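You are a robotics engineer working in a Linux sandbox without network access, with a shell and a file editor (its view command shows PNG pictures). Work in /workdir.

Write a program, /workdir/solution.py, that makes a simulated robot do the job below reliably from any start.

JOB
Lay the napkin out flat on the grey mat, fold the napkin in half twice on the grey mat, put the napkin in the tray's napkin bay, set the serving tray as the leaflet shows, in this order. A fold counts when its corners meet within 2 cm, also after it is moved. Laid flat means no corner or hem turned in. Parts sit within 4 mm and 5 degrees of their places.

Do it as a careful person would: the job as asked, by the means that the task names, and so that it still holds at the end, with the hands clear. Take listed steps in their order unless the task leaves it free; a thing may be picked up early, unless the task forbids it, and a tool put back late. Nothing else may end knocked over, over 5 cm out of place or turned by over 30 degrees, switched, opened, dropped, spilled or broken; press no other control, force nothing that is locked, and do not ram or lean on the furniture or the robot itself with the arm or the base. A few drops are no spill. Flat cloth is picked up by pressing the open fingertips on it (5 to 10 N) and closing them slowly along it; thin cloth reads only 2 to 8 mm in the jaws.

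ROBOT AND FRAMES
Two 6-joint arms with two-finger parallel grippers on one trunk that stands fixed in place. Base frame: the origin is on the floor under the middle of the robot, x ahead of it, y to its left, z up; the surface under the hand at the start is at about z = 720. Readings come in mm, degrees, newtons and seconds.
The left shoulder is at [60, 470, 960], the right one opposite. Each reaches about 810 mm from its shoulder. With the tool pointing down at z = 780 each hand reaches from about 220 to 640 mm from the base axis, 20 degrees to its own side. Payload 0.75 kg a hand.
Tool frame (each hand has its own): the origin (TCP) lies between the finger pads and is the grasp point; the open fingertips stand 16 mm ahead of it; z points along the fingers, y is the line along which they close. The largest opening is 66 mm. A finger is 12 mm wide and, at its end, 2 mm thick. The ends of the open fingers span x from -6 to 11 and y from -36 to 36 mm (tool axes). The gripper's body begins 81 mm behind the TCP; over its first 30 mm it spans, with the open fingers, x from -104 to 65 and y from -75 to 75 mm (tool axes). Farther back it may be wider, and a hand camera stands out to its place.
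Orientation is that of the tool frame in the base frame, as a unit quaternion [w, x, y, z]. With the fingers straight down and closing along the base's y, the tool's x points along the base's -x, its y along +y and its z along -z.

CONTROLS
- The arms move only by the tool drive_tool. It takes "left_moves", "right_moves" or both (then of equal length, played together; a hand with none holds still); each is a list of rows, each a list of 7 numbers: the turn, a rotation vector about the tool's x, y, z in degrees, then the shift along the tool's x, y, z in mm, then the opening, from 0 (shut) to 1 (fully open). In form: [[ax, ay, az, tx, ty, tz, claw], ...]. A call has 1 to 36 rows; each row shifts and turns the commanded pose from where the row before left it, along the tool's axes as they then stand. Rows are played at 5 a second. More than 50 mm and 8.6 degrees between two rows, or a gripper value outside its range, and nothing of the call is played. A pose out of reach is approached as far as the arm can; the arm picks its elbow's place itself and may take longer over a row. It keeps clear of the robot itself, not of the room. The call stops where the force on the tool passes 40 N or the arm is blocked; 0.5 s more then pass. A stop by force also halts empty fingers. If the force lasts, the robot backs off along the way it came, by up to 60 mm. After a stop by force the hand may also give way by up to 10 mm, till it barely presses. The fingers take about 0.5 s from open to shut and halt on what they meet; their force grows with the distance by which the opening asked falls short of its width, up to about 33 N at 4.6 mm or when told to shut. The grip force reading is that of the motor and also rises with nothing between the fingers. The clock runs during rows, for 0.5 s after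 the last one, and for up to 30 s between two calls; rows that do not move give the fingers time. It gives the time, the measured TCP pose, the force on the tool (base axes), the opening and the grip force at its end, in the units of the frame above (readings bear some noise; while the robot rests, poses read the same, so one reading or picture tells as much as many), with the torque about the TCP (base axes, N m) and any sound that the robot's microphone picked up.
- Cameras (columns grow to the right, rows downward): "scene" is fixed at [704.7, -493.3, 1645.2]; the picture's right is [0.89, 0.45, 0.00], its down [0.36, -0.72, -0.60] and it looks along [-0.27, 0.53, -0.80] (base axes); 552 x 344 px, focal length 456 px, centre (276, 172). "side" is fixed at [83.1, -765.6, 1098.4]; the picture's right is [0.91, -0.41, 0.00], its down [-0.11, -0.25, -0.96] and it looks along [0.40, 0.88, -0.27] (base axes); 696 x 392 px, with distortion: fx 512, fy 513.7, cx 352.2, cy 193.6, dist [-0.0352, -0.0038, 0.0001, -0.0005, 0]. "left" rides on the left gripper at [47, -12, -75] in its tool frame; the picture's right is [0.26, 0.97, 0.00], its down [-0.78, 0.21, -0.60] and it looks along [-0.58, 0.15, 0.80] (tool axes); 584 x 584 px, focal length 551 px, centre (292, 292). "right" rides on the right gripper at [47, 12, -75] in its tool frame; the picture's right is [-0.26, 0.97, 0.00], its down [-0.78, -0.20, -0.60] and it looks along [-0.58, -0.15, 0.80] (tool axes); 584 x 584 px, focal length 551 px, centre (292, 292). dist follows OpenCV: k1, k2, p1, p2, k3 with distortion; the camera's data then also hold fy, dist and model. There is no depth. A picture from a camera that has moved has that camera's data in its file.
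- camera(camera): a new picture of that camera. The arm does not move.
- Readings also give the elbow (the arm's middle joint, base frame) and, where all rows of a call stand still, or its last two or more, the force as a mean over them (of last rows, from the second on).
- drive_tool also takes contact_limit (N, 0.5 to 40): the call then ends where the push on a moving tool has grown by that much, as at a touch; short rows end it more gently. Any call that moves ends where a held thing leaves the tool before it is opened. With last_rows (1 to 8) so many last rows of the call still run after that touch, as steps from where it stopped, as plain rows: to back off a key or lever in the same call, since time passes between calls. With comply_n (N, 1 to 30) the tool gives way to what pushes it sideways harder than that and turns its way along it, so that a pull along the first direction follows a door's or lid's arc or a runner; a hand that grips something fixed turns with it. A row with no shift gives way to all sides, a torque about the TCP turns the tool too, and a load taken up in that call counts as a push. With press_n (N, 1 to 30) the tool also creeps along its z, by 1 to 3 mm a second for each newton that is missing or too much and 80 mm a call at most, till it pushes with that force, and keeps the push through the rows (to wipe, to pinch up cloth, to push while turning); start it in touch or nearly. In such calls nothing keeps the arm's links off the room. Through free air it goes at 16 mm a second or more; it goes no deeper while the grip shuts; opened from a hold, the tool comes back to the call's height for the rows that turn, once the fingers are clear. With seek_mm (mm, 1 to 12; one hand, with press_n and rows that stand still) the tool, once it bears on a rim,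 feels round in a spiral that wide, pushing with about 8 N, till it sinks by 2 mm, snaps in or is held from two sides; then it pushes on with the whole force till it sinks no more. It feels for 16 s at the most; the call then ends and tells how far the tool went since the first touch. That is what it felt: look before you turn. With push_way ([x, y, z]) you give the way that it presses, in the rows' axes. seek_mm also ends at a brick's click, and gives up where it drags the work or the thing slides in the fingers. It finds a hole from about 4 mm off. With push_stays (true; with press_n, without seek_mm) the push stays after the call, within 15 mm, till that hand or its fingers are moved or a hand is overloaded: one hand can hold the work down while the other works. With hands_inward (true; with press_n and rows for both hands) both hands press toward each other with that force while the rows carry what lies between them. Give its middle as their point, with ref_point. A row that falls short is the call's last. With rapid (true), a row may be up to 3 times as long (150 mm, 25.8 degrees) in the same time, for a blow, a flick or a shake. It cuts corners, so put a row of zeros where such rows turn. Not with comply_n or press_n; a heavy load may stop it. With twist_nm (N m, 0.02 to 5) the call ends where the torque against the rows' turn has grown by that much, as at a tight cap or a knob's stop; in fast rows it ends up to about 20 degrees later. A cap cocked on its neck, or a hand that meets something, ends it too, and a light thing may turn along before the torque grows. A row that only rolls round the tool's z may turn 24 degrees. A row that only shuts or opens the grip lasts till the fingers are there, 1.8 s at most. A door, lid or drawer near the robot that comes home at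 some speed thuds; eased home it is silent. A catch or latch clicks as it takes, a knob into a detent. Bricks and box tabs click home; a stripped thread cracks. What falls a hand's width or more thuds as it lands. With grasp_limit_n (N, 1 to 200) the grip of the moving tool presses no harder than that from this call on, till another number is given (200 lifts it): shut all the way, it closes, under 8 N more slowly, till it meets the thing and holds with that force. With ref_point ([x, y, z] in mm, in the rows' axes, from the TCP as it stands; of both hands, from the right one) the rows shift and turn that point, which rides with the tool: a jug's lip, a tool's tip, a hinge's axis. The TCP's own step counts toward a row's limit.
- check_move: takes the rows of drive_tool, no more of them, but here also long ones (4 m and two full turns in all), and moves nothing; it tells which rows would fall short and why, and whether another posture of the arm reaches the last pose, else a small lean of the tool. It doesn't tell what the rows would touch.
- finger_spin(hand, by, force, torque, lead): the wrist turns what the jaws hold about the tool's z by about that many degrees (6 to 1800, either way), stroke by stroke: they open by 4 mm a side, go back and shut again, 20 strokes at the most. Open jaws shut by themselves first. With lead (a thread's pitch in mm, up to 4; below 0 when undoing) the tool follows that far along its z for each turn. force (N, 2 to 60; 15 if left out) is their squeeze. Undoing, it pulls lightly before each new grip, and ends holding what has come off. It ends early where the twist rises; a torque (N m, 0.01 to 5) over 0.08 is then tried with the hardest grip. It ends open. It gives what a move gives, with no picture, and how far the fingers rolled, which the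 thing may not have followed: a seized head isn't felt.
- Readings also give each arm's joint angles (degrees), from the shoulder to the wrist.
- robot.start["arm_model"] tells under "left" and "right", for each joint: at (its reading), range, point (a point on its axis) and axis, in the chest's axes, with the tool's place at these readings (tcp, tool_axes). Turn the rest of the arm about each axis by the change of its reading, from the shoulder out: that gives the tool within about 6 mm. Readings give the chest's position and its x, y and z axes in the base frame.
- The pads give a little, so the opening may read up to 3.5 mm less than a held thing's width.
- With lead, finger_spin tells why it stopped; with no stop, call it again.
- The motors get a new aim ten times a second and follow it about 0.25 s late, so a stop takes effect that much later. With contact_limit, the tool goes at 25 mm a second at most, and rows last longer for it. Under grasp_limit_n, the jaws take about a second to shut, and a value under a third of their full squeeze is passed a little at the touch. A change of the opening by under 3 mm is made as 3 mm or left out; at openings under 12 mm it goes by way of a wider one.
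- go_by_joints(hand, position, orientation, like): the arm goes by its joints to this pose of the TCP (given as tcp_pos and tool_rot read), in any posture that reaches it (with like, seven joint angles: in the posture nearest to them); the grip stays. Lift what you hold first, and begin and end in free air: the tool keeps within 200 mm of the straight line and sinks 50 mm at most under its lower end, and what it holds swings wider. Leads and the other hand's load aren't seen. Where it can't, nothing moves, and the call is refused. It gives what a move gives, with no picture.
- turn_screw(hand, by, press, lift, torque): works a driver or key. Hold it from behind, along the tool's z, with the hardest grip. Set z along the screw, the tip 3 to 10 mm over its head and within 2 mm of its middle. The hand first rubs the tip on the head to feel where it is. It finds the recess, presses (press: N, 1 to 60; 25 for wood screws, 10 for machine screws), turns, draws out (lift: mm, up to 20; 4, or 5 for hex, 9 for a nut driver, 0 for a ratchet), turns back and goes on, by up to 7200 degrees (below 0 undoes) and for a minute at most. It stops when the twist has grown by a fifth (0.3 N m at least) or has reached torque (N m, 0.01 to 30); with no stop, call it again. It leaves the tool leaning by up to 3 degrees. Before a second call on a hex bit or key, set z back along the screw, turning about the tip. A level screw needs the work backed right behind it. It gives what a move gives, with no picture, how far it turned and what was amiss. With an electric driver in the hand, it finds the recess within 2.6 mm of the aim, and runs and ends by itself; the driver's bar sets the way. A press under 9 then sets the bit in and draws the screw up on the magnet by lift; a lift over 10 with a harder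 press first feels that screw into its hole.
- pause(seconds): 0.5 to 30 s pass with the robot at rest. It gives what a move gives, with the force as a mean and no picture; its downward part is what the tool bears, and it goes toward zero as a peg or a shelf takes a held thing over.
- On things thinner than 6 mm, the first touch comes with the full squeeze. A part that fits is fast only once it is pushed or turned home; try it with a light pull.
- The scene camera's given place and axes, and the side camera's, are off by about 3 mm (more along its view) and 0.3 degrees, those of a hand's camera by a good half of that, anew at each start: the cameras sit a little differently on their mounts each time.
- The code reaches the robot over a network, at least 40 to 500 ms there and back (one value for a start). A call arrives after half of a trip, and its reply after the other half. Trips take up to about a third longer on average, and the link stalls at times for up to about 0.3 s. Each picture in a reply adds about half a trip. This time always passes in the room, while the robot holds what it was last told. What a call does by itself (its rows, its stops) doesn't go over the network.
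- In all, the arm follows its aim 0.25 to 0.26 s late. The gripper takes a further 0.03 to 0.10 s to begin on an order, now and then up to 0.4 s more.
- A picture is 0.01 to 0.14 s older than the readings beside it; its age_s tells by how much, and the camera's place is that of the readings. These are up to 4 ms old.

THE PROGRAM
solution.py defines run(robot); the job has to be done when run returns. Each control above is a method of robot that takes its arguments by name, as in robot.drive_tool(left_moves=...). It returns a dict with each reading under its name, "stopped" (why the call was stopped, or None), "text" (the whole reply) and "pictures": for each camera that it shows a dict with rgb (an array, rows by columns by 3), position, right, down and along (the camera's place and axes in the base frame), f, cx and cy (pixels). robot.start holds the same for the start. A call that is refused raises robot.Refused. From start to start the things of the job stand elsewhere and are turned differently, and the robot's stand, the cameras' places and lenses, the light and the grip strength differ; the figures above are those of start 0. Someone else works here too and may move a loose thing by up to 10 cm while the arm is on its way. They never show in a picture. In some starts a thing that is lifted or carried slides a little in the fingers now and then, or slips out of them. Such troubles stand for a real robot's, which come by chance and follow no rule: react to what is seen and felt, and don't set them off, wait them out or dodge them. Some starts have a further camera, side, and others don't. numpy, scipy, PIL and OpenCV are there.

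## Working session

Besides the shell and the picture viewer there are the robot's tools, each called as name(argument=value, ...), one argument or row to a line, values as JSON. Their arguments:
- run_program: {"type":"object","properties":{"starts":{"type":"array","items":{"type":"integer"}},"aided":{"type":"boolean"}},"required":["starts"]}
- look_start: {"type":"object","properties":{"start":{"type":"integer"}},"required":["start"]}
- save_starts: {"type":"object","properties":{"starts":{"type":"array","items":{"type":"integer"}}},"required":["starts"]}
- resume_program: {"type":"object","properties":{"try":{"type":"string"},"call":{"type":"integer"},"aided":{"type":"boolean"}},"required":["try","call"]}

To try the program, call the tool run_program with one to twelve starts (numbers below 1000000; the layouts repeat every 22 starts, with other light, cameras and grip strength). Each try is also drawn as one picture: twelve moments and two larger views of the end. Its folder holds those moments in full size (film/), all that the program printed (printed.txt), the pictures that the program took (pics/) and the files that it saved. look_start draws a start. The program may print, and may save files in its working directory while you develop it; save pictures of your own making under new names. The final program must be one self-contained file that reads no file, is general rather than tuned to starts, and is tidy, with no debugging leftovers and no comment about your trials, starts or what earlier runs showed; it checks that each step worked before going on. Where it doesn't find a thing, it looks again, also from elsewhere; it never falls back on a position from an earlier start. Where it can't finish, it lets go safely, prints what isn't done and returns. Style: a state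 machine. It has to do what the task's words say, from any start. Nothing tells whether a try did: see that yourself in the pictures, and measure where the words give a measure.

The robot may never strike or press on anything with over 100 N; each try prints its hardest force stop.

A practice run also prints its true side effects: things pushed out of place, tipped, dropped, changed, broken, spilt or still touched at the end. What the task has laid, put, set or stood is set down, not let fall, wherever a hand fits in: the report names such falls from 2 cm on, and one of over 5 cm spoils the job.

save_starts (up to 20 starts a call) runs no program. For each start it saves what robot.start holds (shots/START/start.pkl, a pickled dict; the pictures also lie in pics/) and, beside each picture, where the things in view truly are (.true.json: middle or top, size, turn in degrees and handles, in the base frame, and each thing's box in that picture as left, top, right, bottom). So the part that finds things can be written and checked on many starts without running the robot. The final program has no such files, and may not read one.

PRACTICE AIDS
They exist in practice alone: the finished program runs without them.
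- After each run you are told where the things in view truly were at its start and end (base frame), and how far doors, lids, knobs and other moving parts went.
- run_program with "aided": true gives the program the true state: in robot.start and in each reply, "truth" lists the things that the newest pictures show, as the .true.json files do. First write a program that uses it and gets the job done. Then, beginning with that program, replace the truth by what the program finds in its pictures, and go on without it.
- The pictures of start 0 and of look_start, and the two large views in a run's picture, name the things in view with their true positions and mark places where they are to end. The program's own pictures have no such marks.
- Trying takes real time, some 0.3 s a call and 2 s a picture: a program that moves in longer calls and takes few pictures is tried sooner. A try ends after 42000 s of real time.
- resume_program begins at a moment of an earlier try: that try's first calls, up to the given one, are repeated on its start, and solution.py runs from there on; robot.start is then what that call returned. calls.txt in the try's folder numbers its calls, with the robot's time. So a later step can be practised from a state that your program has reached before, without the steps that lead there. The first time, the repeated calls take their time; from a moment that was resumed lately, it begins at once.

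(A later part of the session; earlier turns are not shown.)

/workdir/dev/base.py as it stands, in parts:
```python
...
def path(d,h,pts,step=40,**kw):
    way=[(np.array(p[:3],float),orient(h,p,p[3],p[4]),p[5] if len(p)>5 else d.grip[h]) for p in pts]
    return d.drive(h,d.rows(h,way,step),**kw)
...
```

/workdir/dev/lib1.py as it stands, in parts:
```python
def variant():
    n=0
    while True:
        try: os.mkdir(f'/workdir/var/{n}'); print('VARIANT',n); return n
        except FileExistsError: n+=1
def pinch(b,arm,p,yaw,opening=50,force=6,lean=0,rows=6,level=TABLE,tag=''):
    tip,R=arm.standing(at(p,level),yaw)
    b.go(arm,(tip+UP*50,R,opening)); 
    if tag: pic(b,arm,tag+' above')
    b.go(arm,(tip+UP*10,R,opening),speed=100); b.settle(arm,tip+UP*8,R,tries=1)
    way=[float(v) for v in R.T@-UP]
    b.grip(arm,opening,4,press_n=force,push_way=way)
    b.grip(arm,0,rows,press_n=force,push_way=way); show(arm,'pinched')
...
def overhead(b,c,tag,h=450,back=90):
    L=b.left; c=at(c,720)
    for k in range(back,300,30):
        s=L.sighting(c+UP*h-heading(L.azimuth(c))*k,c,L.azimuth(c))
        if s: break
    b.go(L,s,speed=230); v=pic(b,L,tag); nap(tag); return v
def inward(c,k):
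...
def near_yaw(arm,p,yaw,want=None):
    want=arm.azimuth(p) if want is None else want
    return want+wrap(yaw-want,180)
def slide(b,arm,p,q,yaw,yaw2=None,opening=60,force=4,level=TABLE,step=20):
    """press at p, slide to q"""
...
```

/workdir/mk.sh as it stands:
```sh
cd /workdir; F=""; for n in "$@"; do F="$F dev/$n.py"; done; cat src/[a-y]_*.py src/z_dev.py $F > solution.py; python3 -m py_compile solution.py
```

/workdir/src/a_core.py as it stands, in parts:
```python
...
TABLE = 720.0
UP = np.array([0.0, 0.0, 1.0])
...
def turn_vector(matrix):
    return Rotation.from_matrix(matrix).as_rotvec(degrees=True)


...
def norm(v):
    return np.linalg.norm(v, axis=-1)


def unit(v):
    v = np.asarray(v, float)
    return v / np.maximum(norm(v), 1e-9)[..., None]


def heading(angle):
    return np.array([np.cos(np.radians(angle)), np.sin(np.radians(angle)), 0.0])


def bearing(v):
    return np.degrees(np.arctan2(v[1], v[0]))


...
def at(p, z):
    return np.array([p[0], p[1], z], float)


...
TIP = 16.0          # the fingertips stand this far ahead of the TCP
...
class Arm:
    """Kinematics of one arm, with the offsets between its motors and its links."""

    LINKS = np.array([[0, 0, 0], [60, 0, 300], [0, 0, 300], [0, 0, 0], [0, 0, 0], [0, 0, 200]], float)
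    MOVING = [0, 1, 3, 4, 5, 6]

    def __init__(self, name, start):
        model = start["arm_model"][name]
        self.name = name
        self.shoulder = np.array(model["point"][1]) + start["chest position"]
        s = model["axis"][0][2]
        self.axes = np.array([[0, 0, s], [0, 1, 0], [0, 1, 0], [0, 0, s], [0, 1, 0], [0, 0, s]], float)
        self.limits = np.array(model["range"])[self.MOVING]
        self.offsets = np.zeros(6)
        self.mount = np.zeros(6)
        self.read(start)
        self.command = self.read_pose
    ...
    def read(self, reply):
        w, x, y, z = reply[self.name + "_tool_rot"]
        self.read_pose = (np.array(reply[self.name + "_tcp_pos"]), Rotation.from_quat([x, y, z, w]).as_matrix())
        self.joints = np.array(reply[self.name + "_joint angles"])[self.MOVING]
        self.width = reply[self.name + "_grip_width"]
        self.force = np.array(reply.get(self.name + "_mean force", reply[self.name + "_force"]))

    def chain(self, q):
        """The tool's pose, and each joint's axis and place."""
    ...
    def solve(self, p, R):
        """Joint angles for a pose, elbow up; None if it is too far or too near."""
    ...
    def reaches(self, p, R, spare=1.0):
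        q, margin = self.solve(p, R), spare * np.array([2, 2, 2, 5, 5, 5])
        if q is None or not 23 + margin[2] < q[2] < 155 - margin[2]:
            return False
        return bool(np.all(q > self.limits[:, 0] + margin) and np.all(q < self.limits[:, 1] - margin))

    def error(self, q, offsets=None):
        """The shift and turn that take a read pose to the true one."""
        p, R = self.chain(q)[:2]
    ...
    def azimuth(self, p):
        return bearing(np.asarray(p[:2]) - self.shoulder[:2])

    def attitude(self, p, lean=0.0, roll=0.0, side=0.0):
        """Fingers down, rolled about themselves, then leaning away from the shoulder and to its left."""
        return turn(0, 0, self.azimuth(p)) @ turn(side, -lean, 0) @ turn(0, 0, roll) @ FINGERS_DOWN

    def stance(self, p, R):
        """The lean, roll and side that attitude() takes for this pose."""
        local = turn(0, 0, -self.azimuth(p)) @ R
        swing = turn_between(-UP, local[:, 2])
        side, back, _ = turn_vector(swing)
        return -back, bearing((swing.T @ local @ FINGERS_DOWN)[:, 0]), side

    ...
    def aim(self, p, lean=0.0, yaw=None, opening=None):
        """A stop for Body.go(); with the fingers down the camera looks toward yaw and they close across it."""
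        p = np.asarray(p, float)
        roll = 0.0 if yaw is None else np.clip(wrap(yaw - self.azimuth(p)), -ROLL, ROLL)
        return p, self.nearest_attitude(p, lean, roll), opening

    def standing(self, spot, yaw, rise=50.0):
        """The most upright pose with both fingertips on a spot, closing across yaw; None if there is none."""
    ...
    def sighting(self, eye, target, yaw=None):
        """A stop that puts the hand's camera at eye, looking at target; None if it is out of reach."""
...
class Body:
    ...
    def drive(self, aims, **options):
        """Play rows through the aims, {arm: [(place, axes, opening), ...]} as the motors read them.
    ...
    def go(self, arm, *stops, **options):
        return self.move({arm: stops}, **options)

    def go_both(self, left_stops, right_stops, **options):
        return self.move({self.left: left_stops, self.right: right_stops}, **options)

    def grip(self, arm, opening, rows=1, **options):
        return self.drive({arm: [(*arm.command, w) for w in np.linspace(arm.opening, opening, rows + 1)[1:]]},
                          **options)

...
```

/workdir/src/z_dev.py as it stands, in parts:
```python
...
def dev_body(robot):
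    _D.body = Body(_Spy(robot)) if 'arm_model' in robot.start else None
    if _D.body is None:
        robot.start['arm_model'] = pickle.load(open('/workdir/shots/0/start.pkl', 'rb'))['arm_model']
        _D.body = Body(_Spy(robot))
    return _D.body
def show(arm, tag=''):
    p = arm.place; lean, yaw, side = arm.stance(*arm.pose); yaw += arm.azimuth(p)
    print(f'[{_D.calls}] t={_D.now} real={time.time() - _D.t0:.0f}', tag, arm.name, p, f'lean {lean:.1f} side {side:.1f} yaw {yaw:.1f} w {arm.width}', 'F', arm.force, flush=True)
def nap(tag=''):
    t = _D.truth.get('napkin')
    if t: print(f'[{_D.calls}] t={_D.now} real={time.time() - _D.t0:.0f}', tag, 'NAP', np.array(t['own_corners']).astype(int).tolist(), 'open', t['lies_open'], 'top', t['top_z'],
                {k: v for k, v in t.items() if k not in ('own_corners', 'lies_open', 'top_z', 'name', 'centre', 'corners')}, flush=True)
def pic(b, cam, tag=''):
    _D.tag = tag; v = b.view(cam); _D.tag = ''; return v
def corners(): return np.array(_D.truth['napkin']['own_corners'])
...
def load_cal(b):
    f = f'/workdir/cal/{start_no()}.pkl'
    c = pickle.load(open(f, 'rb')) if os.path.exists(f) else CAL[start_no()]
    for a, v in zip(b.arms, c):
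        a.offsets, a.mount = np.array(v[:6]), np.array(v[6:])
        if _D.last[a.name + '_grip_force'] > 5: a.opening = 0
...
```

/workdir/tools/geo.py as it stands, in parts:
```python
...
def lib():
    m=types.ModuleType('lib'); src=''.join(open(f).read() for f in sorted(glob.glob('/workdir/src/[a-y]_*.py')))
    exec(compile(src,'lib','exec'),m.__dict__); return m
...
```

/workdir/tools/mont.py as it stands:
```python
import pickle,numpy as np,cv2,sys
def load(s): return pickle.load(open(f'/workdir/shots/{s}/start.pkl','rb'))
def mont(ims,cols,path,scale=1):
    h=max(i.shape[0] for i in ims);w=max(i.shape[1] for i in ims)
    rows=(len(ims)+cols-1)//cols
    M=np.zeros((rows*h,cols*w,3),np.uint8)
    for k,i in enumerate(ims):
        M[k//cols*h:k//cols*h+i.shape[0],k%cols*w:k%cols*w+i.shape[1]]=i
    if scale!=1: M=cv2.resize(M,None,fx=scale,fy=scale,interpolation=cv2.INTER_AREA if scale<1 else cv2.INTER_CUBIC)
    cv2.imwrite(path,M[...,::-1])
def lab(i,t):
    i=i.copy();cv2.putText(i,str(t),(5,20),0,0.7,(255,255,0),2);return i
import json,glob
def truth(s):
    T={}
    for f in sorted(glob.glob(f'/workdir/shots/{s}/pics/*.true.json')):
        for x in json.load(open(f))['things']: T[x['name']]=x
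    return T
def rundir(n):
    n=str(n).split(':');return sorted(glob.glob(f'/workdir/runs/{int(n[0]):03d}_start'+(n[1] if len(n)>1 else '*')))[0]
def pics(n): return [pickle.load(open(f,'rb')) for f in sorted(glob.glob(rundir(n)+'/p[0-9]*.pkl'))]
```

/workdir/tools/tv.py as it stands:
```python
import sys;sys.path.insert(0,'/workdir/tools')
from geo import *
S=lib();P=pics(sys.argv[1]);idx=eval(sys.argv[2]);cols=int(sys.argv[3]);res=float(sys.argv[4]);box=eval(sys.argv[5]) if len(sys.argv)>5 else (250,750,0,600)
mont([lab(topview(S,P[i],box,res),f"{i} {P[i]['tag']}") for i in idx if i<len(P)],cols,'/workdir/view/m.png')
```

View /workdir/view/m.png

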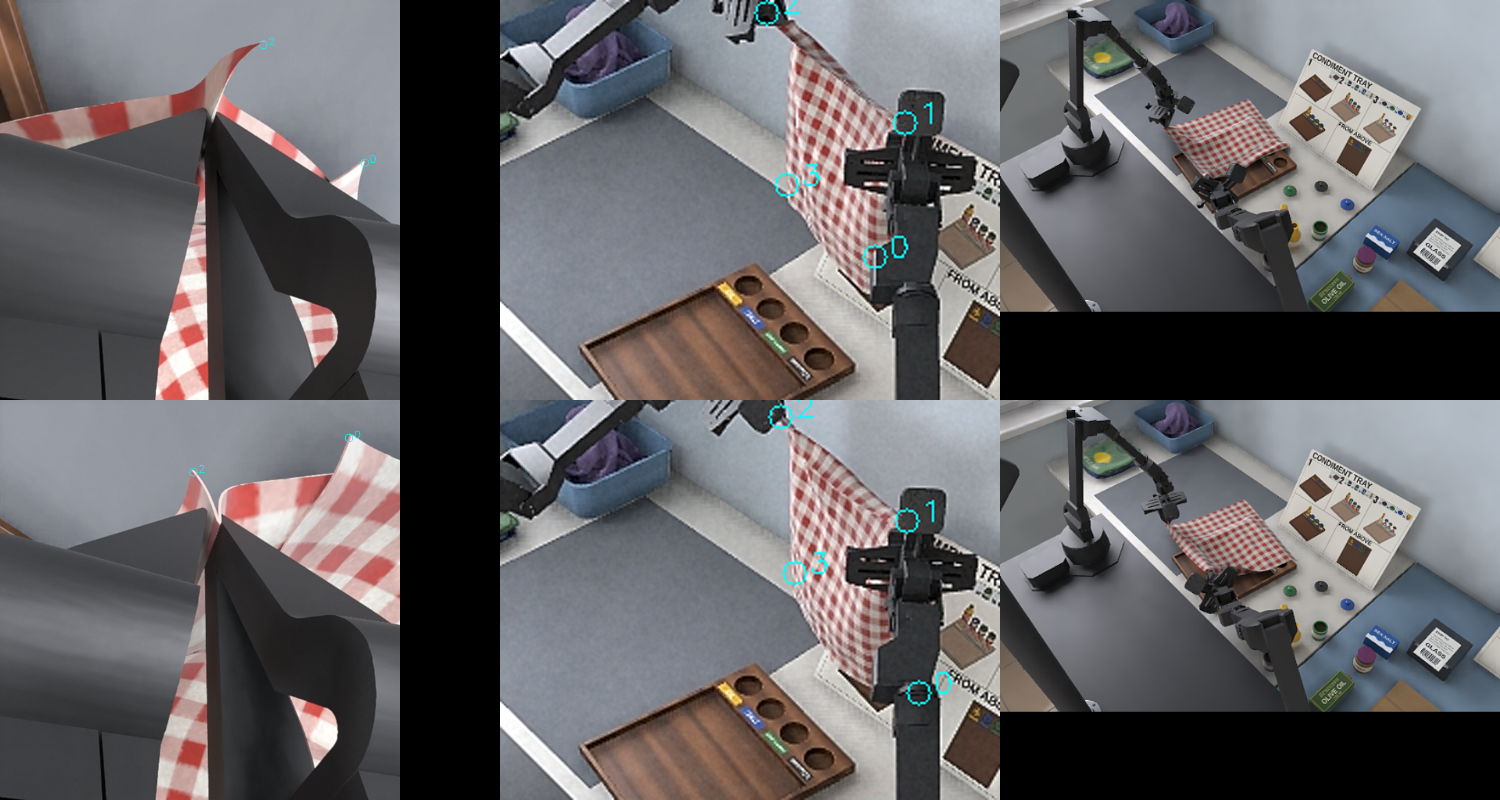

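```bash
cd /workdir; cat > dev/e19.py <<'EOF'
def run(robot):
    b=dev_body(robot); L,R=b.arms; r=b.robot
    b.go_both([L.aim((400,800,1100),40)],[R.aim((450,-100,1050),40)])
    rng=np.random.default_rng(0); out=[]
    for k in range(260):
        arm=R if k<170 else L
        if k==170: b.go_both([L.aim((450,300,1050),40)],[R.aim((400,-800,1100),40)])
        y=rng.uniform(-250,250) if arm is R else rng.uniform(100,850); z=rng.choice([740,760,790,820,860,900,950]); lean=rng.choice([0,0,20,40,60,80]); roll=rng.choice([0,0,0,-90,-45,45,90,160])
        poses=[]
        for x in range(400,90,-10):
            p=np.array([x,y,z],float); A=arm.attitude(p,lean,roll)
            if arm.reaches(p,A): poses.append((p,A))
            elif poses: break
        if len(poses)<5: continue
        rows=[]; lp,lR=arm.command
        for p,A in poses:
            rows.append([float(v) for v in [*turn_vector(lR.T@A),*(lR.T@(p-lp)),1]]); lp,lR=p,A
        rep=r.check_move(**{arm.name+'_moves':rows}); out.append((arm.name,poses,lean,roll,rep['text']))
        if k<3: print(rep['text'][:600])
    pickle.dump(out,open('probe.pkl','wb'))
EOF
sh mk.sh lib1 e19
```

```text
(no output)
```

resume_program(
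  try="026_start10",
  call=1,
  aided=true,
)

```text
start 10: the program ran to its end; ended at 32 s after 210 calls; force stops 0; side effects: none; picture: runs/035_start10/film.png
truly, at the start (base frame, mm): napkin middle [393.0, 200.0, 747.0], its own corners [[318.0, 310.0, 727.0], [327.0, 138.0, 727.0], [386.0, 191.0, 797.0], [496.0, 282.0, 727.0]], 21% lying open; grey mat top [518.0, 570.0, 720.0], turned -90.0 degrees; tray's napkin bay top [384.0, 209.0, 726.0], turned -98.0 degrees; serving tray middle [423.0, 203.0, 730.0], turned -98.0 degrees; oil cruet middle [350.0, -143.0, 767.0], turned 151.0 degrees; yellow stopper middle [411.0, -47.0, 733.0], turned -2.0 degrees; salt pot middle [269.0, -73.0, 743.0], turned 100.0 degrees; blue lid middle [573.0, -166.0, 732.0], turned -26.0 degrees; oregano pot middle [427.0, -177.0, 743.0], turned 14.0 degrees; green lid middle [478.0, -9.0, 732.0], turned 55.0 degrees; pepper pot middle [255.0, -151.0, 743.0], turned -120.0 degrees; black lid middle [566.0, -64.0, 732.0], turned -8.0 degrees; brown carton back wall middle [368.0, -665.0, 731.0], turned to 178.0 degrees (shut 90.0, open 0.0); brown carton back top flap middle [454.0, -665.0, 731.0], turned to 0.0 degrees (shut 90.0, open 0.0); brown carton right wall middle [368.0, -700.0, 724.0], turned to 2.0 degrees (shut 90.0, open 0.0); brown carton back bottom flap middle [281.0, -665.0, 731.0], turned to 0.0 degrees (shut 90.0, open 0.0)
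truly, at the end (base frame, mm): napkin middle [393.0, 200.0, 747.0], its own corners [[318.0, 310.0, 727.0], [327.0, 138.0, 727.0], [386.0, 191.0, 797.0], [496.0, 282.0, 727.0]], 21% lying open; grey mat top [518.0, 570.0, 720.0], turned -90.0 degrees; tray's napkin bay top [384.0, 209.0, 726.0], turned -98.0 degrees; serving tray middle [423.0, 203.0, 730.0], turned -98.0 degrees; oil cruet middle [350.0, -143.0, 767.0], turned 151.0 degrees; yellow stopper middle [411.0, -47.0, 733.0], turned -2.0 degrees; salt pot middle [269.0, -73.0, 743.0], turned 100.0 degrees; blue lid middle [573.0, -166.0, 732.0], turned -26.0 degrees; oregano pot middle [427.0, -177.0, 743.0], turned 14.0 degrees; green lid middle [478.0, -9.0, 732.0], turned 55.0 degrees; pepper pot middle [255.0, -151.0, 743.0], turned -120.0 degrees; black lid middle [566.0, -64.0, 732.0], turned -8.0 degrees; red tape gun middle [402.0, -876.0, 749.0], turned 10.0 degrees; brown carton right wall middle [368.0, -700.0, 724.0], turned to 2.0 degrees (shut 90.0, open 0.0); brown carton back wall middle [368.0, -665.0, 731.0], turned to 178.0 degrees (shut 90.0, open 0.0); brown carton back top flap middle [454.0, -665.0, 731.0], turned to 0.0 degrees (shut 90.0, open 0.0)
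truly, parts that move: brown carton back wall turns from 90 (shut) to 0 (open) degrees: 178 at the start, 178 to 178 on the way, 178 at the end; brown carton back top flap turns from 90 (shut) to 0 (open) degrees: 0 at the start, 0 to 0 on the way, 0 at the end; brown carton right wall turns from 90 (shut) to 0 (open) degrees: 2 at the start, 2 to 2 on the way, 2 at the end; brown carton back bottom flap turns from 90 (shut) to 0 (open) degrees: 0 at the start, 0 to 0 on the way, 0 at the end
right hand would fall short: row 11, 12, 13, 14, 15, 16, 17, 18, 19, 20, 21, 22, 23 (row 11: the arm would meet the robot's body; short by 7.0 mm and 1.0 degrees; no clear posture reaches the last pose from here)
right hand would fall short: row 16, 17, 18, 19, 20, 21, 22, 23, 24, 25, 26, 27, 28, 29, 30, 31 (row 16: the arm would meet the robot's body; short by 11.0 mm and 2.0 degrees; no clear posture reaches the last pose from here)
right hand would fall short: row 8, 9, 10, 11, 12, 13, 14, 15, 16, 17, 18, 19, 20, 21, 22, 23 (row 8: the arm would meet the robot's body; short by 12.0 mm and 1.0 degrees; no clear posture reaches the last pose from here)
```

```bash
cd /workdir; cat > tools/zone.py <<'EOF'
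import sys,re;sys.path.insert(0,'/workdir/tools')
from geo import *
S=lib();out=pickle.load(open('runs/035_start10/probe.pkl','rb'));A={n:S.Arm(n,load(10)) for n in('left','right')}
D=[]
for n,poses,lean,roll,t in out:
    m=re.search(r'\(row (\d+): ([^;]*);',t)
    k=int(m.group(1))-1 if m else len(poses)
    D.append((n,poses,lean,roll,k,m.group(2) if m else ''))
if __name__=='__main__':
  for n in('right','left'):
    for z in (740,760,790,820,860,900,950):
        print(n,z,' '.join(f"l{d[2]}r{d[3]}y{d[1][0][0][1]:.0f}:{'<' if d[4]==len(d[1]) else ('>' if d[4]==0 else '')}{d[1][min(d[4],len(d[1])-1)][0][0]:.0f}" for d in sorted(D,key=lambda d:d[2:4]) if d[0]==n and d[1][0][0][2]==z))
  print(set(d[5] for d in D))
EOF
python3 tools/zone.py
```

```text
right 740 l0r0y-236:240 l0r0y113:>150 l0r0y-47:240 l0r45y85:240 l0r90y-242:250 l0r90y-215:260 l0r90y104:>190 l0r90y102:>200 l20r0y-245:320 l20r45y105:250 l40r-45y106:250 l40r0y171:260 l40r0y76:260 l40r45y-0:380 l60r-90y-244:>400 l80r-90y-37:>400 l80r-45y111:>400 l80r0y-162:340 l80r0y40:310 l80r160y-39:>400
right 760 l0r45y36:240 l0r45y39:240 l20r0y87:250 l20r45y124:250 l20r90y-78:230 l40r-90y-241:>400 l40r0y26:330 l60r-90y-94:>400 l60r-45y156:>400 l60r0y-188:>400 l60r0y192:>360 l60r0y169:>400 l80r0y-129:310 l80r0y-159:320 l80r90y-155:>400
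right 790 l0r-90y-230:220 l0r0y113:>200 l0r160y-10:230 l0r160y-159:220 l20r-90y129:210 l20r-45y32:220 l20r45y-95:240 l20r45y-164:240 l40r-45y-41:370 l40r160y240:>180 l40r160y161:270 l60r-90y10:>400 l60r0y-186:>400 l80r0y122:>400 l80r160y-149:>400
right 820 l0r-45y36:200 l0r0y68:220 l0r0y-122:220 l0r45y-59:220 l0r160y57:210 l20r-90y-100:210 l20r0y-60:220 l20r90y-24:210 l40r-90y-36:280 l40r0y-238:<300 l40r160y206:250 l40r160y-206:>400 l60r-45y2:>400 l60r-45y-139:>400 l60r90y-44:>400 l60r90y238:220 l60r160y-160:>400 l80r90y-58:>400
right 860 l0r-45y74:<100 l0r0y-213:<100 l0r160y-86:<100 l20r0y19:<100 l20r90y-208:180 l20r160y94:100 l20r160y-166:<100 l20r160y-161:<100 l40r-90y198:190 l40r-45y-152:350 l40r0y230:<100 l40r0y-69:<100 l40r90y206:180 l40r160y-53:110 l60r-90y-81:>400 l60r90y168:210 l60r90y229:210 l80r0y98:220 l80r45y-78:>400 l80r90y214:340 l80r90y101:>400
right 900 l0r-45y-165:<100 l0r0y-90:<100 l0r90y-242:<100 l20r0y30:<100 l20r0y-137:<100 l20r0y161:<100 l40r-90y51:<100 l40r-45y239:<100 l40r-45y-30:<100 l40r0y163:<100 l40r90y-153:<100 l40r160y22:<100 l40r160y-6:<100 l60r-90y-177:>400 l60r-45y73:>400 l60r0y-135:<220 l60r160y117:>400 l80r-90y65:>400 l80r-45y-163:>400 l80r0y212:>400 l80r0y35:<100 l80r90y-42:>400 l80r90y-9:>400
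right 950 l0r-90y-54:<100 l0r-45y-96:<100 l0r0y43:<100 l0r0y-79:<100 l0r0y66:<100 l0r0y14:<100 l0r45y-193:<100 l0r45y-207:<100 l0r90y86:<100 l0r90y-12:<100 l0r160y-48:<100 l20r0y67:<100 l20r90y92:<100 l20r90y-169:<100 l20r160y-175:<100 l40r0y217:<100 l40r0y-67:<100 l40r0y-37:<100 l40r90y43:<100 l40r90y-217:<150 l60r-45y31:<100 l60r0y-221:>400 l60r0y31:<100 l60r45y-233:>400 l60r45y-230:>400 l60r160y37:<100 l80r0y6:<100 l80r0y51:<100 l80r0y-52:<100 l80r45y93:>400 l80r45y213:150
left 740 l0r0y211:240 l0r45y771:<100 l0r90y479:<260 l20r-90y249:280 l20r45y598:<300 l60r0y163:300
left 760 l0r0y622:200 l0r0y751:<100 l0r0y705:<100 l0r45y208:220 l0r90y577:240 l0r160y462:>400 l20r0y367:<310 l40r-90y110:>400 l40r-45y605:>400 l40r160y649:>400 l60r0y223:<310 l80r-90y161:>400 l80r0y212:340
left 790 l0r-45y263:230 l0r-45y568:<240 l0r0y321:220 l0r45y274:200 l0r160y540:>400 l20r-45y389:<320 l40r-90y638:>400 l40r0y672:<320 l40r0y767:<200 l40r45y272:<320 l40r160y224:>400 l60r160y105:>400 l80r90y786:>400
left 820 l0r0y294:210 l0r0y355:<220 l0r90y246:200 l20r-90y602:<290 l20r0y244:220 l20r0y436:<320 l20r0y381:<310 l20r45y546:<320 l20r90y267:<230 l40r0y322:<360
left 860 l0r-90y555:<210 l0r0y188:<100 l20r-45y490:<310 l20r-45y377:<290 l20r0y801:<100 l20r0y105:<100 l20r160y416:<310 l40r0y607:<350 l40r90y697:<290
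left 900 l0r-45y182:<100 l0r0y589:<140 l0r160y438:<200 l20r-45y796:<100 l40r0y598:<340
left 950 l0r-45y603:<100 l0r90y421:140 l0r90y445:150 l20r90y731:<100 l20r160y773:>400 l40r-45y157:<100 l40r0y296:<270 l40r45y371:<310 l60r0y850:<100
{'', 'joint 6 at its end (1 is at the shoulder)', "the arm would meet the robot's body", "the arm can't take that pose from this posture", 'joint 4 at its end (1 is at the shoulder)'}
```

```bash
cd /workdir; cat > tools/zone2.py <<'EOF'
from zone import *
from scipy.optimize import differential_evolution
free=[];hit=[]
for n,poses,lean,roll,k,why in D:
    if k==0: continue
    if k<len(poses) and 'body' in why: hit.append((n,*poses[k])); free.append((n,*poses[k-1]))
    elif k==len(poses): free.append((n,*poses[-1]))
print(len(free),len(hit))
def pts(n,p,R):
    a=A[n];q=a.solve(p,R);pl=a.chain(q)[3]
    return p,R,pl[2],pl[4]
def prep(L): return [np.array(x) for x in zip(*[pts(*e) for e in L])]
F,H=prep(free),prep(hit)
def clear(x,E):
    p,R,el,wr=E; X0,Z0,Y0,r0,r1,r2,rb,xa,xb,yb=x
    def d(P):
        e=np.stack([P[...,0]-X0,P[...,2]-Z0,abs(P[...,1])-Y0],-1)
        return np.linalg.norm(np.maximum(e,0),axis=-1)+np.minimum(e.max(-1),0)
    z=R[:,:,2]
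    c=[d(p+z*16)-r0]+[d(p-z*s)-r0 for s in (0,40,80)]+[d(p-z*s)-r1 for s in (100,130,160,200)]+[d(wr+(el-wr)*s)-r2 for s in np.linspace(0,1,6)]
    for v in ([xa,0,-96],[xb,0,-96],[0,yb,-96],[0,-yb,-96]): c.append(d(p+R@np.array(v))-rb)
    return np.min(c,0)
def cost(x): return (np.maximum(-clear(x,F),0)**1.5).sum()+(np.maximum(clear(x,H),0)**1.5).sum()
r=differential_evolution(cost,[(120,220),(760,860),(500,800),(0,60),(0,90),(0,90),(0,60),(-110,0),(0,80),(0,80)],seed=0,maxiter=150,tol=1e-3)
print(r.x,r.fun);print(np.sort(clear(r.x,F))[:12],np.sort(clear(r.x,H))[::-1][:12])
for e,c in zip(hit,clear(r.x,H)):
    if c>8: print(e[0],e[1],np.round(A[e[0]].stance(e[1],e[2])),c)
EOF
cd tools; sed -i "s#'runs/035#'/workdir/runs/035#" zone.py; python3 zone2.py
```

```text
148 59
[207.52 836.4  610.92  12.34   0.     0.    20.8  -49.1   17.01  15.63] 2106.353986893605
[-9.87 -9.87 -9.87 -6.99 -6.95 -6.51 -5.26 -4.75 -4.75 -4.75 -4.75 -4.74] [85.25 85.25 14.22 13.19 10.13 10.13  8.53  6.68  4.24  4.15  3.6   2.72]
right [240.   -94.88 790.  ] [20. 45. -0.] 14.21904304319491
right [310.    40.17 740.  ] [80. -0.  0.] 8.529970425203743
right [230.   -10.01 790.  ] [ -0. 160.   0.] 10.134928237761608
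right [ 240.   -164.49  790.  ] [20. 45.  0.] 13.193100999846445
left [230.  262.8 790. ] [ -0. -45.   0.] 10.134928237761608
left [140.   421.02 950.  ] [-0. 90.  0.] 85.25073727141893
left [150.   444.76 950.  ] [-0. 90.  0.] 85.25073727141893
```

```bash
cd /workdir; python3 - <<'EOF'
s=open('src/a_core.py').read()
s=s.replace('''        if q is None or not 23 + margin[2] < q[2] < 155 - margin[2]:
            return False
''','''        if q is None or not 23 + margin[2] < q[2] < 155 - margin[2]:
            return False
        hand = p + self.HAND[:, :3] @ R.T
        if np.any(norm(np.maximum(np.abs(hand) - self.BENCH, 0)) < self.HAND[:, 3] + 4 * spare):
            return False
''')
s=s.replace('''    MOVING = [0, 1, 3, 4, 5, 6]
''','''    MOVING = [0, 1, 3, 4, 5, 6]
    BENCH = np.array([208.0, 615.0, 836.0])     # a corner of the bench that the arms stand on
    HAND = np.array([[0, 0, 16, 26], [0, 0, -40, 26], [-30, 0, -96, 44], [0, 0, -96, 38], [0, 0, -150, 14],
                     [0, 0, -200, 10]], float)  # balls round the hand: place in tool axes, radius
''')
open('src/a_core.py','w').write(s)
EOF
cd tools; python3 - <<'EOF'
from zone import *
bad=0;ext=[]
for n,poses,lean,roll,k,why in D:
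    if k==0: continue
    ok=[A[n].reaches(*p) for p in poses]; m=ok.index(False) if False in ok else len(ok)
    if k<len(poses) and 'body' in why:
        ext.append(k-m)
        if m>k: print(n,poses[k][0],lean,roll)
print(np.unique(ext,return_counts=True))
EOF
```

```text
right [310.    40.17 740.  ] 80 0
left [140.   421.02 950.  ] 0 90
left [150.   444.76 950.  ] 0 90
(array([-5, -4, -1,  0,  1,  2,  3,  4,  5,  6,  7, 12, 13]), array([ 1,  1,  1,  9, 13, 17,  9,  2,  2,  1,  1,  1,  1]))
```

```bash
cd /workdir; cat > dev/e18.py <<'EOF'
def run(robot):
    b=dev_body(robot); L,R=b.arms; load_cal(b); pic(b,'scene'); nap()
    a=np.array([620,55,1120.]); e=np.array([268,165,790.]); u=unit(at(a-e,0)); w=np.array([-u[1],u[0],0]); span=340
    def both(pr,zl=None,leanR=70,rollR=0):
        return L.aim(at(pr+w*span,zl or pr[2]),0,bearing(-w)),R.aim(pr,leanR,R.azimuth(pr)+rollR)
    S=[both(a-u*30-UP*8),both(a-u*200-UP*170,None,55,25),both(e,760,35,50)]
    b.go_both([s[0] for s in S],[s[1] for s in S],speed=150); show(L); show(R); pic(b,'scene','laid'); nap('laid')
    b.drive({a:[(*a.command,w) for w in (33,66)] for a in b.arms})
    b.go_both([L.aim(L.place+UP*130,0,None)],[R.aim(R.place+[0,-30,130],45)])
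    b.go(R,R.aim((260,-250,1050),50))
    overhead(b,(470,290),'flat',h=520); c=corners()
    p=c[3]*0.6+c[2]*0.4+unit(c[0]-c[3])*35
    if not L.standing(at(p,720),-100): p=np.array([520,430,0])
    slide(b,L,p,np.array([490,735,0]),-100,-90); overhead(b,(470,550),'slid',h=520); pic(b,'scene')
EOF
sh mk.sh lib1 e18; python3 tools/dry.py 33 -1 2>&1 | cut -c1-150|grep -v NAP | tail -4
```

```text
[2] t=103.5 real=0  left [369.4 489.5 760. ] lean 0.0 side -0.0 yaw -107.4 w 1.2 F [-13.3   1.8  -6. ]
[2] t=103.5 real=0  right [268. 165. 790.] lean 35.0 side -0.0 yaw 121.9 w 1.2 F [-11.1 -10.   -3. ]
[11] t=119.6 real=0 pressed left [520. 430. 744.] lean 0.0 side -0.0 yaw -100.0 w 60.0 F [-13.3   1.8  -6. ]
[12] t=123.69999999999999 real=0 slid left [490. 735. 744.] lean -0.0 side 0.0 yaw -90.0 w 60.0 F [-13.3   1.8  -6. ]
```

resume_program(
  try="033_start10",
  call=55,
  aided=true,
)

```text
start 10: the program ran to its end; ended at 132 s after 16 calls; force stops 0; side effects: none; picture: runs/036_start10/film.png
truly, at the start (base frame, mm): napkin middle [393.0, 200.0, 747.0], its own corners [[318.0, 310.0, 727.0], [327.0, 138.0, 727.0], [386.0, 191.0, 797.0], [496.0, 282.0, 727.0]], 21% lying open; grey mat top [518.0, 570.0, 720.0], turned -90.0 degrees; tray's napkin bay top [384.0, 209.0, 726.0], turned -98.0 degrees; serving tray middle [423.0, 203.0, 730.0], turned -98.0 degrees; oil cruet middle [350.0, -143.0, 767.0], turned 151.0 degrees; yellow stopper middle [411.0, -47.0, 733.0], turned -2.0 degrees; salt pot middle [269.0, -73.0, 743.0], turned 100.0 degrees; blue lid middle [573.0, -166.0, 732.0], turned -26.0 degrees; oregano pot middle [427.0, -177.0, 743.0], turned 14.0 degrees; green lid middle [478.0, -9.0, 732.0], turned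 55.0 degrees; pepper pot middle [255.0, -151.0, 743.0], turned -120.0 degrees; black lid middle [566.0, -64.0, 732.0], turned -8.0 degrees; brown carton back wall middle [368.0, -665.0, 731.0], turned to 178.0 degrees (shut 90.0, open 0.0); brown carton back top flap middle [454.0, -665.0, 731.0], turned to 0.0 degrees (shut 90.0, open 0.0); brown carton right wall middle [368.0, -700.0, 724.0], turned to 2.0 degrees (shut 90.0, open 0.0); brown carton back bottom flap middle [281.0, -665.0, 731.0], turned to 0.0 degrees (shut 90.0, open 0.0)
truly, at the end (base frame, mm): napkin middle [462.0, 574.0, 721.0], its own corners [[656.0, 397.0, 721.0], [292.0, 388.0, 739.0], [265.0, 745.0, 721.0], [637.0, 771.0, 721.0]], 98% lying open; grey mat top [518.0, 570.0, 720.0], turned -90.0 degrees; tray's napkin bay top [384.0, 209.0, 726.0], turned -98.0 degrees; serving tray middle [423.0, 203.0, 730.0], turned -98.0 degrees; oil cruet middle [350.0, -143.0, 767.0], turned 151.0 degrees; yellow stopper middle [411.0, -47.0, 733.0], turned -2.0 degrees; salt pot middle [269.0, -73.0, 743.0], turned 100.0 degrees; blue lid middle [573.0, -166.0, 732.0], turned -26.0 degrees; oregano pot middle [427.0, -177.0, 743.0], turned 14.0 degrees; green lid middle [478.0, -9.0, 732.0], turned 55.0 degrees; pepper pot middle [255.0, -151.0, 743.0], turned -120.0 degrees; black lid middle [566.0, -64.0, 732.0], turned -8.0 degrees; olive oil tin middle [312.0, -325.0, 740.0], turned 0.0 degrees; caper jar middle [443.0, -325.0, 753.0], turned -90.0 degrees; brown carton left bottom flap middle [285.0, -490.0, 728.0], turned to 0.0 degrees (shut 90.0, open 0.0); brown carton left wall middle [368.0, -490.0, 728.0], turned to 2.0 degrees (shut 90.0, open 0.0)
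truly, parts that move: brown carton back wall turns from 90 (shut) to 0 (open) degrees: 178 at the start, 178 to 178 on the way, 178 at the end; brown carton back top flap turns from 90 (shut) to 0 (open) degrees: 0 at the start, 0 to 0 on the way, 0 at the end; brown carton right wall turns from 90 (shut) to 0 (open) degrees: 2 at the start, 2 to 2 on the way, 2 at the end; brown carton back bottom flap turns from 90 (shut) to 0 (open) degrees: 0 at the start, 0 to 0 on the way, 0 at the end; brown carton left bottom flap turns from 90 (shut) to 0 (open) degrees: 0 at the start, 0 to 0 on the way, 0 at the end; brown carton left wall turns from 90 (shut) to 0 (open) degrees: 2 at the start, 2 to 2 on the way, 2 at the end
[1] t=0 real=1  NAP [[704, 49, 786], [627, 62, 1129], [726, 391, 1094], [771, 389, 786]] open 0.11 top 1142.0 {}
[2] t=104.0 real=18  left [377.2 486.7 762.4] lean 1.3 side -0.4 yaw -107.5 w 1.7 F [ 1.1 -0.3  3.2]
[2] t=104.0 real=18  right [274.7 164.2 787.4] lean 35.2 side -0.7 yaw 121.6 w 1.1 F [ -3.4 -11.2   1.7]
[3] t=104.0 real=19 laid NAP [[602, 62, 721], [276, 170, 777], [372, 499, 735], [698, 425, 721]] open 0.86 top 779.0 {}
[8] t=115.8 real=32 flat NAP [[603, 62, 721], [269, 160, 749], [350, 495, 721], [697, 425, 721]] open 0.94 top 749.0 {}
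[11] t=122.3 real=38 pressed left [550.8 416.9 737.3] lean 0.3 side -0.2 yaw -100.1 w 59.9 F [-6.7  1.   3.7]
[12] t=126.8 real=51 slid left [496.8 727.2 737.4] lean 0.6 side -0.9 yaw -89.9 w 59.6 F [-7.2 -5.7  7.7]
[15] t=131.4 real=56 slid NAP [[656, 397, 721], [292, 388, 739], [265, 745, 721], [637, 771, 721]] open 0.98 top 739.0 {}
```

```bash
cd /workdir; python3 tools/tv.py 36 "[2,3]" 2 1.25 "(180,780,-20,800)"
```

```text
(no output)
```

View /workdir/view/m.png

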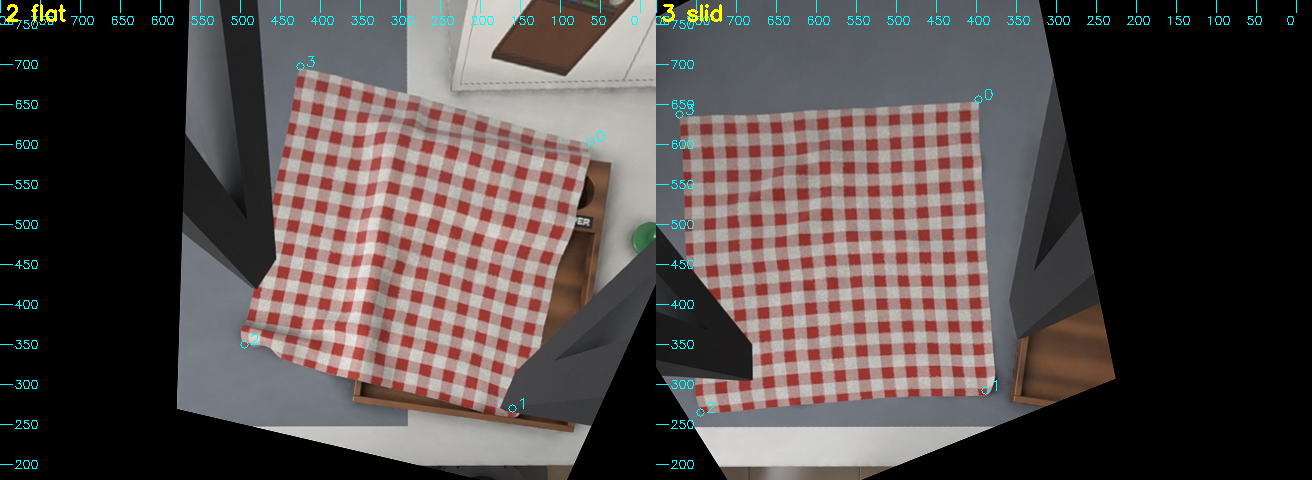

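```bash
cd /workdir; cat dev/e12.py | cut -c1-260; tail -2 runs/036_start10/calls.txt; ls runs/021_start3/film; python3 - <<'EOF'
import sys;sys.path.insert(0,'/workdir/tools')
from geo import *
P=pics(21);print([(p['cam'],p['tag']) for p in P])
EOF
```

```text
def run(robot):
    b=dev_body(robot); L,R=b.arms; load_cal(b); n=variant()
    yaw,inside,h=[(0,28,150),(-90,12,150),(0,28,55)][n]
    p=np.array([480,424.-inside,720])
    pinch(b,L,p,yaw,opening=44,force=6,rows=6); p=L.place; q=np.array([488,60.+inside,745]); m=at((p+q)/2,736+h)
    b.go(L,(at(p*0.7+q*0.3,736+min(h,95)),0,yaw),(m,0,yaw),speed=120); pic(b,'side','mid'); nap()
    b.go(L,(at(p*0.3+q*0.7,736+min(h,95)),0,yaw),(q,0,yaw),speed=120); pic(b,'side','end'); nap()
    b.grip(L,44,2); survey(b,'folded')
70 131.5 s camera
71 131.7 s camera
00_95s.png
01_95s.png
02_101s.png
03_101s.png
04_106s.png
05_106s.png
06_112s.png
07_112s.png
08_118s.png
09_118s.png
10_119s.png
11_119s.png
[('side', 'mid'), ('side', 'end'), ('left', 'folded')]
```

```bash
cd /workdir; cat >> dev/lib1.py <<'EOF'
def carry(b,arm,q,yaw,h=60,end=12,speed=110,bow=0,tag=None):
    """carry what is pinched so that the fingertips come over q"""
    p,R=arm.pose; p=p+R[:,2]*TIP; q=at(q,TABLE); side=np.cross(UP,unit(q-at(p,TABLE))); S=[]
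    for t,z in ((0.08,0.55*h),(0.25,h),(0.5,h),(0.8,h),(0.95,0.6*h+0.4*end),(1,end)):
        s=at(p+(q-p)*t+side*bow*np.sin(np.pi*t),TABLE+z); S.append((*arm.standing(s,yaw,0),None))
    if tag:
        b.go(arm,*S[:3],speed=speed); pic(b,'scene',tag+' mid'); nap('mid'); b.go(arm,*S[3:],speed=speed); pic(b,'scene',tag+' end')
    else: b.go(arm,*S,speed=speed)
    nap('carried'); show(arm)
def let_go(b,arm,opening=50):
    b.grip(arm,opening,3); b.go(arm,(arm.place+UP*80,None,66),speed=150)
EOF
cat > dev/e20.py <<'EOF'
def run(robot):
    b=dev_body(robot); L,R=b.arms; load_cal(b); v=variant(); pic(b,'scene'); c=corners()
    a,t,o,along,inside,yaw,h=[(0,1,3,32,12,0,70),(0,1,3,110,12,0,60),(2,1,3,12,32,0,70)][v]
    e=unit(at(c[o]-c[a],0)); f=unit(at(c[t]-c[a],0)); p=c[a]+e*along+f*inside; yaw=near_yaw(L,p,bearing(c[0]-c[1]),0)
    pinch(b,L,p,yaw,opening=40)
    carry(b,L,c[t]+e*along-f*(inside+10),yaw,h,tag='fold')
    let_go(b,L); overhead(b,(470,560),'first',h=560)
EOF
sh mk.sh lib1 e20;  rm -rf var; mkdir var; for i in 1 2 3; do python3 tools/dry.py 36 -1 2>&1 | cut -c1-150|grep -v NAP | tail -3; done;  rm -rf var; mkdir var
```

```text
    for p, R, opening in stops:
        ^^^^^^^^^^^^^
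TypeError: cannot unpack non-iterable NoneType object
    for p, R, opening in stops:
        ^^^^^^^^^^^^^
TypeError: cannot unpack non-iterable NoneType object
    for p, R, opening in stops:
        ^^^^^^^^^^^^^
TypeError: cannot unpack non-iterable NoneType object
```

```bash
cd /workdir; python3 - <<'EOF'
s=open('dev/lib1.py').read()
s=s.replace('''    for k in range(back,300,30):
        s=L.sighting(c+UP*h-heading(L.azimuth(c))*k,c,L.azimuth(c))
        if s: break
''','''    s=next(filter(None,(L.sighting(c+UP*z-heading(L.azimuth(c))*k,c+heading(L.azimuth(c))*40,L.azimuth(c)) for z in range(h,200,-20) for k in range(back,260,30))))
''')
open('dev/lib1.py','w').write(s)
EOF
sh mk.sh lib1 e20;  rm -rf var; mkdir var; for i in 1 2 3; do python3 tools/dry.py 36 -1 2>&1 | cut -c1-150|grep -v NAP | tail -3; done;  rm -rf var; mkdir var
```

```text
VARIANT 0
[6] t=139.5 real=0 pinched left [642.4 428.7 744. ] lean -0.0 side 0.0 yaw 1.4 w 1.2 F [-0.2  0.2 -3.2]
[10] t=144.89999999999998 real=0  left [312.4 420.5 748. ] lean 0.0 side 0.0 yaw 1.4 w 1.2 F [-0.2  0.2 -3.2]
VARIANT 1
[6] t=139.5 real=0 pinched left [638.4 506.6 744. ] lean -0.0 side 0.0 yaw 1.4 w 1.2 F [-0.2  0.2 -3.2]
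[10] t=144.89999999999998 real=0  left [308.4 498.4 748. ] lean 0.0 side -0.0 yaw 1.4 w 1.2 F [-0.2  0.2 -3.2]
VARIANT 2
[6] t=139.1 real=0 pinched left [279.4 713.9 744. ] lean -0.0 side 0.0 yaw 1.4 w 1.2 F [-0.2  0.2 -3.2]
[10] t=144.1 real=0  left [300.8 430.7 748. ] lean 0.0 side 0.0 yaw 1.4 w 1.2 F [-0.2  0.2 -3.2]
```

resume_program(
  try="036_start10",
  call=71,
  aided=true,
)

```text
start 10: the program ran to its end; ended at 159 s after 14 calls; force stops 0; side effects: none; picture: runs/037_start10/film.png
truly, at the start (base frame, mm): napkin middle [393.0, 200.0, 747.0], its own corners [[318.0, 310.0, 727.0], [327.0, 138.0, 727.0], [386.0, 191.0, 797.0], [496.0, 282.0, 727.0]], 21% lying open; grey mat top [518.0, 570.0, 720.0], turned -90.0 degrees; tray's napkin bay top [384.0, 209.0, 726.0], turned -98.0 degrees; serving tray middle [423.0, 203.0, 730.0], turned -98.0 degrees; oil cruet middle [350.0, -143.0, 767.0], turned 151.0 degrees; yellow stopper middle [411.0, -47.0, 733.0], turned -2.0 degrees; salt pot middle [269.0, -73.0, 743.0], turned 100.0 degrees; blue lid middle [573.0, -166.0, 732.0], turned -26.0 degrees; oregano pot middle [427.0, -177.0, 743.0], turned 14.0 degrees; green lid middle [478.0, -9.0, 732.0], turned 55.0 degrees; pepper pot middle [255.0, -151.0, 743.0], turned -120.0 degrees; black lid middle [566.0, -64.0, 732.0], turned -8.0 degrees; brown carton back wall middle [368.0, -665.0, 731.0], turned to 178.0 degrees (shut 90.0, open 0.0); brown carton back top flap middle [454.0, -665.0, 731.0], turned to 0.0 degrees (shut 90.0, open 0.0); brown carton right wall middle [368.0, -700.0, 724.0], turned to 2.0 degrees (shut 90.0, open 0.0); brown carton back bottom flap middle [281.0, -665.0, 731.0], turned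 to 0.0 degrees (shut 90.0, open 0.0)
truly, at the end (base frame, mm): napkin middle [385.0, 537.0, 726.0], its own corners [[320.0, 388.0, 731.0], [273.0, 389.0, 738.0], [287.0, 748.0, 721.0], [573.0, 565.0, 721.0]], 55% lying open; grey mat top [518.0, 570.0, 720.0], turned -90.0 degrees; tray's napkin bay top [384.0, 209.0, 726.0], turned -98.0 degrees; serving tray middle [423.0, 203.0, 730.0], turned -98.0 degrees; oil cruet middle [350.0, -143.0, 767.0], turned 151.0 degrees; yellow stopper middle [411.0, -47.0, 733.0], turned -2.0 degrees; salt pot middle [269.0, -73.0, 743.0], turned 100.0 degrees; blue lid middle [573.0, -166.0, 732.0], turned -26.0 degrees; oregano pot middle [427.0, -177.0, 743.0], turned 14.0 degrees; green lid middle [478.0, -9.0, 732.0], turned 55.0 degrees; pepper pot middle [255.0, -151.0, 743.0], turned -120.0 degrees; black lid middle [566.0, -64.0, 732.0], turned -8.0 degrees; olive oil tin middle [312.0, -325.0, 740.0], turned 0.0 degrees; caper jar middle [443.0, -325.0, 753.0], turned -90.0 degrees; brown carton left bottom flap middle [285.0, -490.0, 728.0], turned to 0.0 degrees (shut 90.0, open 0.0); brown carton left wall middle [368.0, -490.0, 728.0], turned to 2.0 degrees (shut 90.0, open 0.0)
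truly, parts that move: brown carton back wall turns from 90 (shut) to 0 (open) degrees: 178 at the start, 178 to 178 on the way, 178 at the end; brown carton back top flap turns from 90 (shut) to 0 (open) degrees: 0 at the start, 0 to 0 on the way, 0 at the end; brown carton right wall turns from 90 (shut) to 0 (open) degrees: 2 at the start, 2 to 2 on the way, 2 at the end; brown carton back bottom flap turns from 90 (shut) to 0 (open) degrees: 0 at the start, 0 to 0 on the way, 0 at the end; brown carton left bottom flap turns from 90 (shut) to 0 (open) degrees: 0 at the start, 0 to 0 on the way, 0 at the end; brown carton left wall turns from 90 (shut) to 0 (open) degrees: 2 at the start, 2 to 2 on the way, 2 at the end
VARIANT 0
[6] t=146.3 real=29 pinched left [647.9 429.1 737. ] lean 1.4 side -0.0 yaw 1.5 w 5.0 F [ 4.6 -0.1  9.4]
[8] t=149.2 real=38 mid NAP [[487, 424, 761], [291, 387, 739], [277, 745, 721], [639, 682, 721]] open 0.74 top 792.0 {}
[10] t=152.4 real=48 carried NAP [[324, 406, 724], [274, 392, 739], [287, 748, 721], [573, 565, 721]] open 0.54 top 751.0 {}
[10] t=152.4 real=48  left [312.9 420.3 746.9] lean 0.4 side 0.3 yaw 1.6 w 2.0 F [2.2 0.3 3.5]
[14] t=159.0 real=58 first NAP [[320, 388, 731], [273, 389, 738], [287, 748, 721], [573, 565, 721]] open 0.55 top 752.0 {}
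```

resume_program(
  try="036_start10",
  call=71,
  aided=true,
)

```text
start 10: the program ran to its end; ended at 154 s after 14 calls; force stops 0; side effects: none; picture: runs/038_start10/film.png
truly, at the start (base frame, mm): napkin middle [393.0, 200.0, 747.0], its own corners [[318.0, 310.0, 727.0], [327.0, 138.0, 727.0], [386.0, 191.0, 797.0], [496.0, 282.0, 727.0]], 21% lying open; grey mat top [518.0, 570.0, 720.0], turned -90.0 degrees; tray's napkin bay top [384.0, 209.0, 726.0], turned -98.0 degrees; serving tray middle [423.0, 203.0, 730.0], turned -98.0 degrees; oil cruet middle [350.0, -143.0, 767.0], turned 151.0 degrees; yellow stopper middle [411.0, -47.0, 733.0], turned -2.0 degrees; salt pot middle [269.0, -73.0, 743.0], turned 100.0 degrees; blue lid middle [573.0, -166.0, 732.0], turned -26.0 degrees; oregano pot middle [427.0, -177.0, 743.0], turned 14.0 degrees; green lid middle [478.0, -9.0, 732.0], turned 55.0 degrees; pepper pot middle [255.0, -151.0, 743.0], turned -120.0 degrees; black lid middle [566.0, -64.0, 732.0], turned -8.0 degrees; brown carton back wall middle [368.0, -665.0, 731.0], turned to 178.0 degrees (shut 90.0, open 0.0); brown carton back top flap middle [454.0, -665.0, 731.0], turned to 0.0 degrees (shut 90.0, open 0.0); brown carton right wall middle [368.0, -700.0, 724.0], turned to 2.0 degrees (shut 90.0, open 0.0); brown carton back bottom flap middle [281.0, -665.0, 731.0], turned to 0.0 degrees (shut 90.0, open 0.0)
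truly, at the end (base frame, mm): napkin middle [370.0, 552.0, 726.0], its own corners [[367.0, 430.0, 722.0], [288.0, 386.0, 739.0], [276.0, 747.0, 721.0], [514.0, 577.0, 721.0]], 47% lying open; grey mat top [518.0, 570.0, 720.0], turned -90.0 degrees; tray's napkin bay top [384.0, 209.0, 726.0], turned -98.0 degrees; serving tray middle [423.0, 203.0, 730.0], turned -98.0 degrees; oil cruet middle [350.0, -143.0, 767.0], turned 151.0 degrees; yellow stopper middle [411.0, -47.0, 733.0], turned -2.0 degrees; salt pot middle [269.0, -73.0, 743.0], turned 100.0 degrees; blue lid middle [573.0, -166.0, 732.0], turned -26.0 degrees; oregano pot middle [427.0, -177.0, 743.0], turned 14.0 degrees; green lid middle [478.0, -9.0, 732.0], turned 55.0 degrees; pepper pot middle [255.0, -151.0, 743.0], turned -120.0 degrees; black lid middle [566.0, -64.0, 732.0], turned -8.0 degrees; olive oil tin middle [312.0, -325.0, 740.0], turned 0.0 degrees; caper jar middle [443.0, -325.0, 753.0], turned -90.0 degrees; brown carton left bottom flap middle [285.0, -490.0, 728.0], turned to 0.0 degrees (shut 90.0, open 0.0); brown carton left wall middle [368.0, -490.0, 728.0], turned to 2.0 degrees (shut 90.0, open 0.0)
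truly, parts that move: brown carton back wall turns from 90 (shut) to 0 (open) degrees: 178 at the start, 178 to 178 on the way, 178 at the end; brown carton back top flap turns from 90 (shut) to 0 (open) degrees: 0 at the start, 0 to 0 on the way, 0 at the end; brown carton right wall turns from 90 (shut) to 0 (open) degrees: 2 at the start, 2 to 2 on the way, 2 at the end; brown carton back bottom flap turns from 90 (shut) to 0 (open) degrees: 0 at the start, 0 to 0 on the way, 0 at the end; brown carton left bottom flap turns from 90 (shut) to 0 (open) degrees: 0 at the start, 0 to 0 on the way, 0 at the end; brown carton left wall turns from 90 (shut) to 0 (open) degrees: 2 at the start, 2 to 2 on the way, 2 at the end
VARIANT 1
[6] t=141.5 real=13 pinched left [642.2 505.8 737.1] lean 0.9 side 0.0 yaw 1.4 w 2.0 F [-7.5 -0.3  8.8]
[8] t=144.3 real=22 mid NAP [[530, 481, 721], [293, 387, 739], [274, 747, 721], [621, 662, 721]] open 0.69 top 779.0 {}
[10] t=147.3 real=33 carried NAP [[379, 460, 722], [288, 386, 739], [276, 747, 721], [513, 578, 721]] open 0.47 top 753.0 {}
[10] t=147.3 real=33  left [309.2 498.  746.2] lean 0.4 side 0.1 yaw 1.6 w 2.0 F [ 2.7 -0.7  2.9]
[14] t=153.5 real=43 first NAP [[367, 430, 722], [288, 386, 739], [276, 747, 721], [514, 577, 721]] open 0.47 top 749.0 {}
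```

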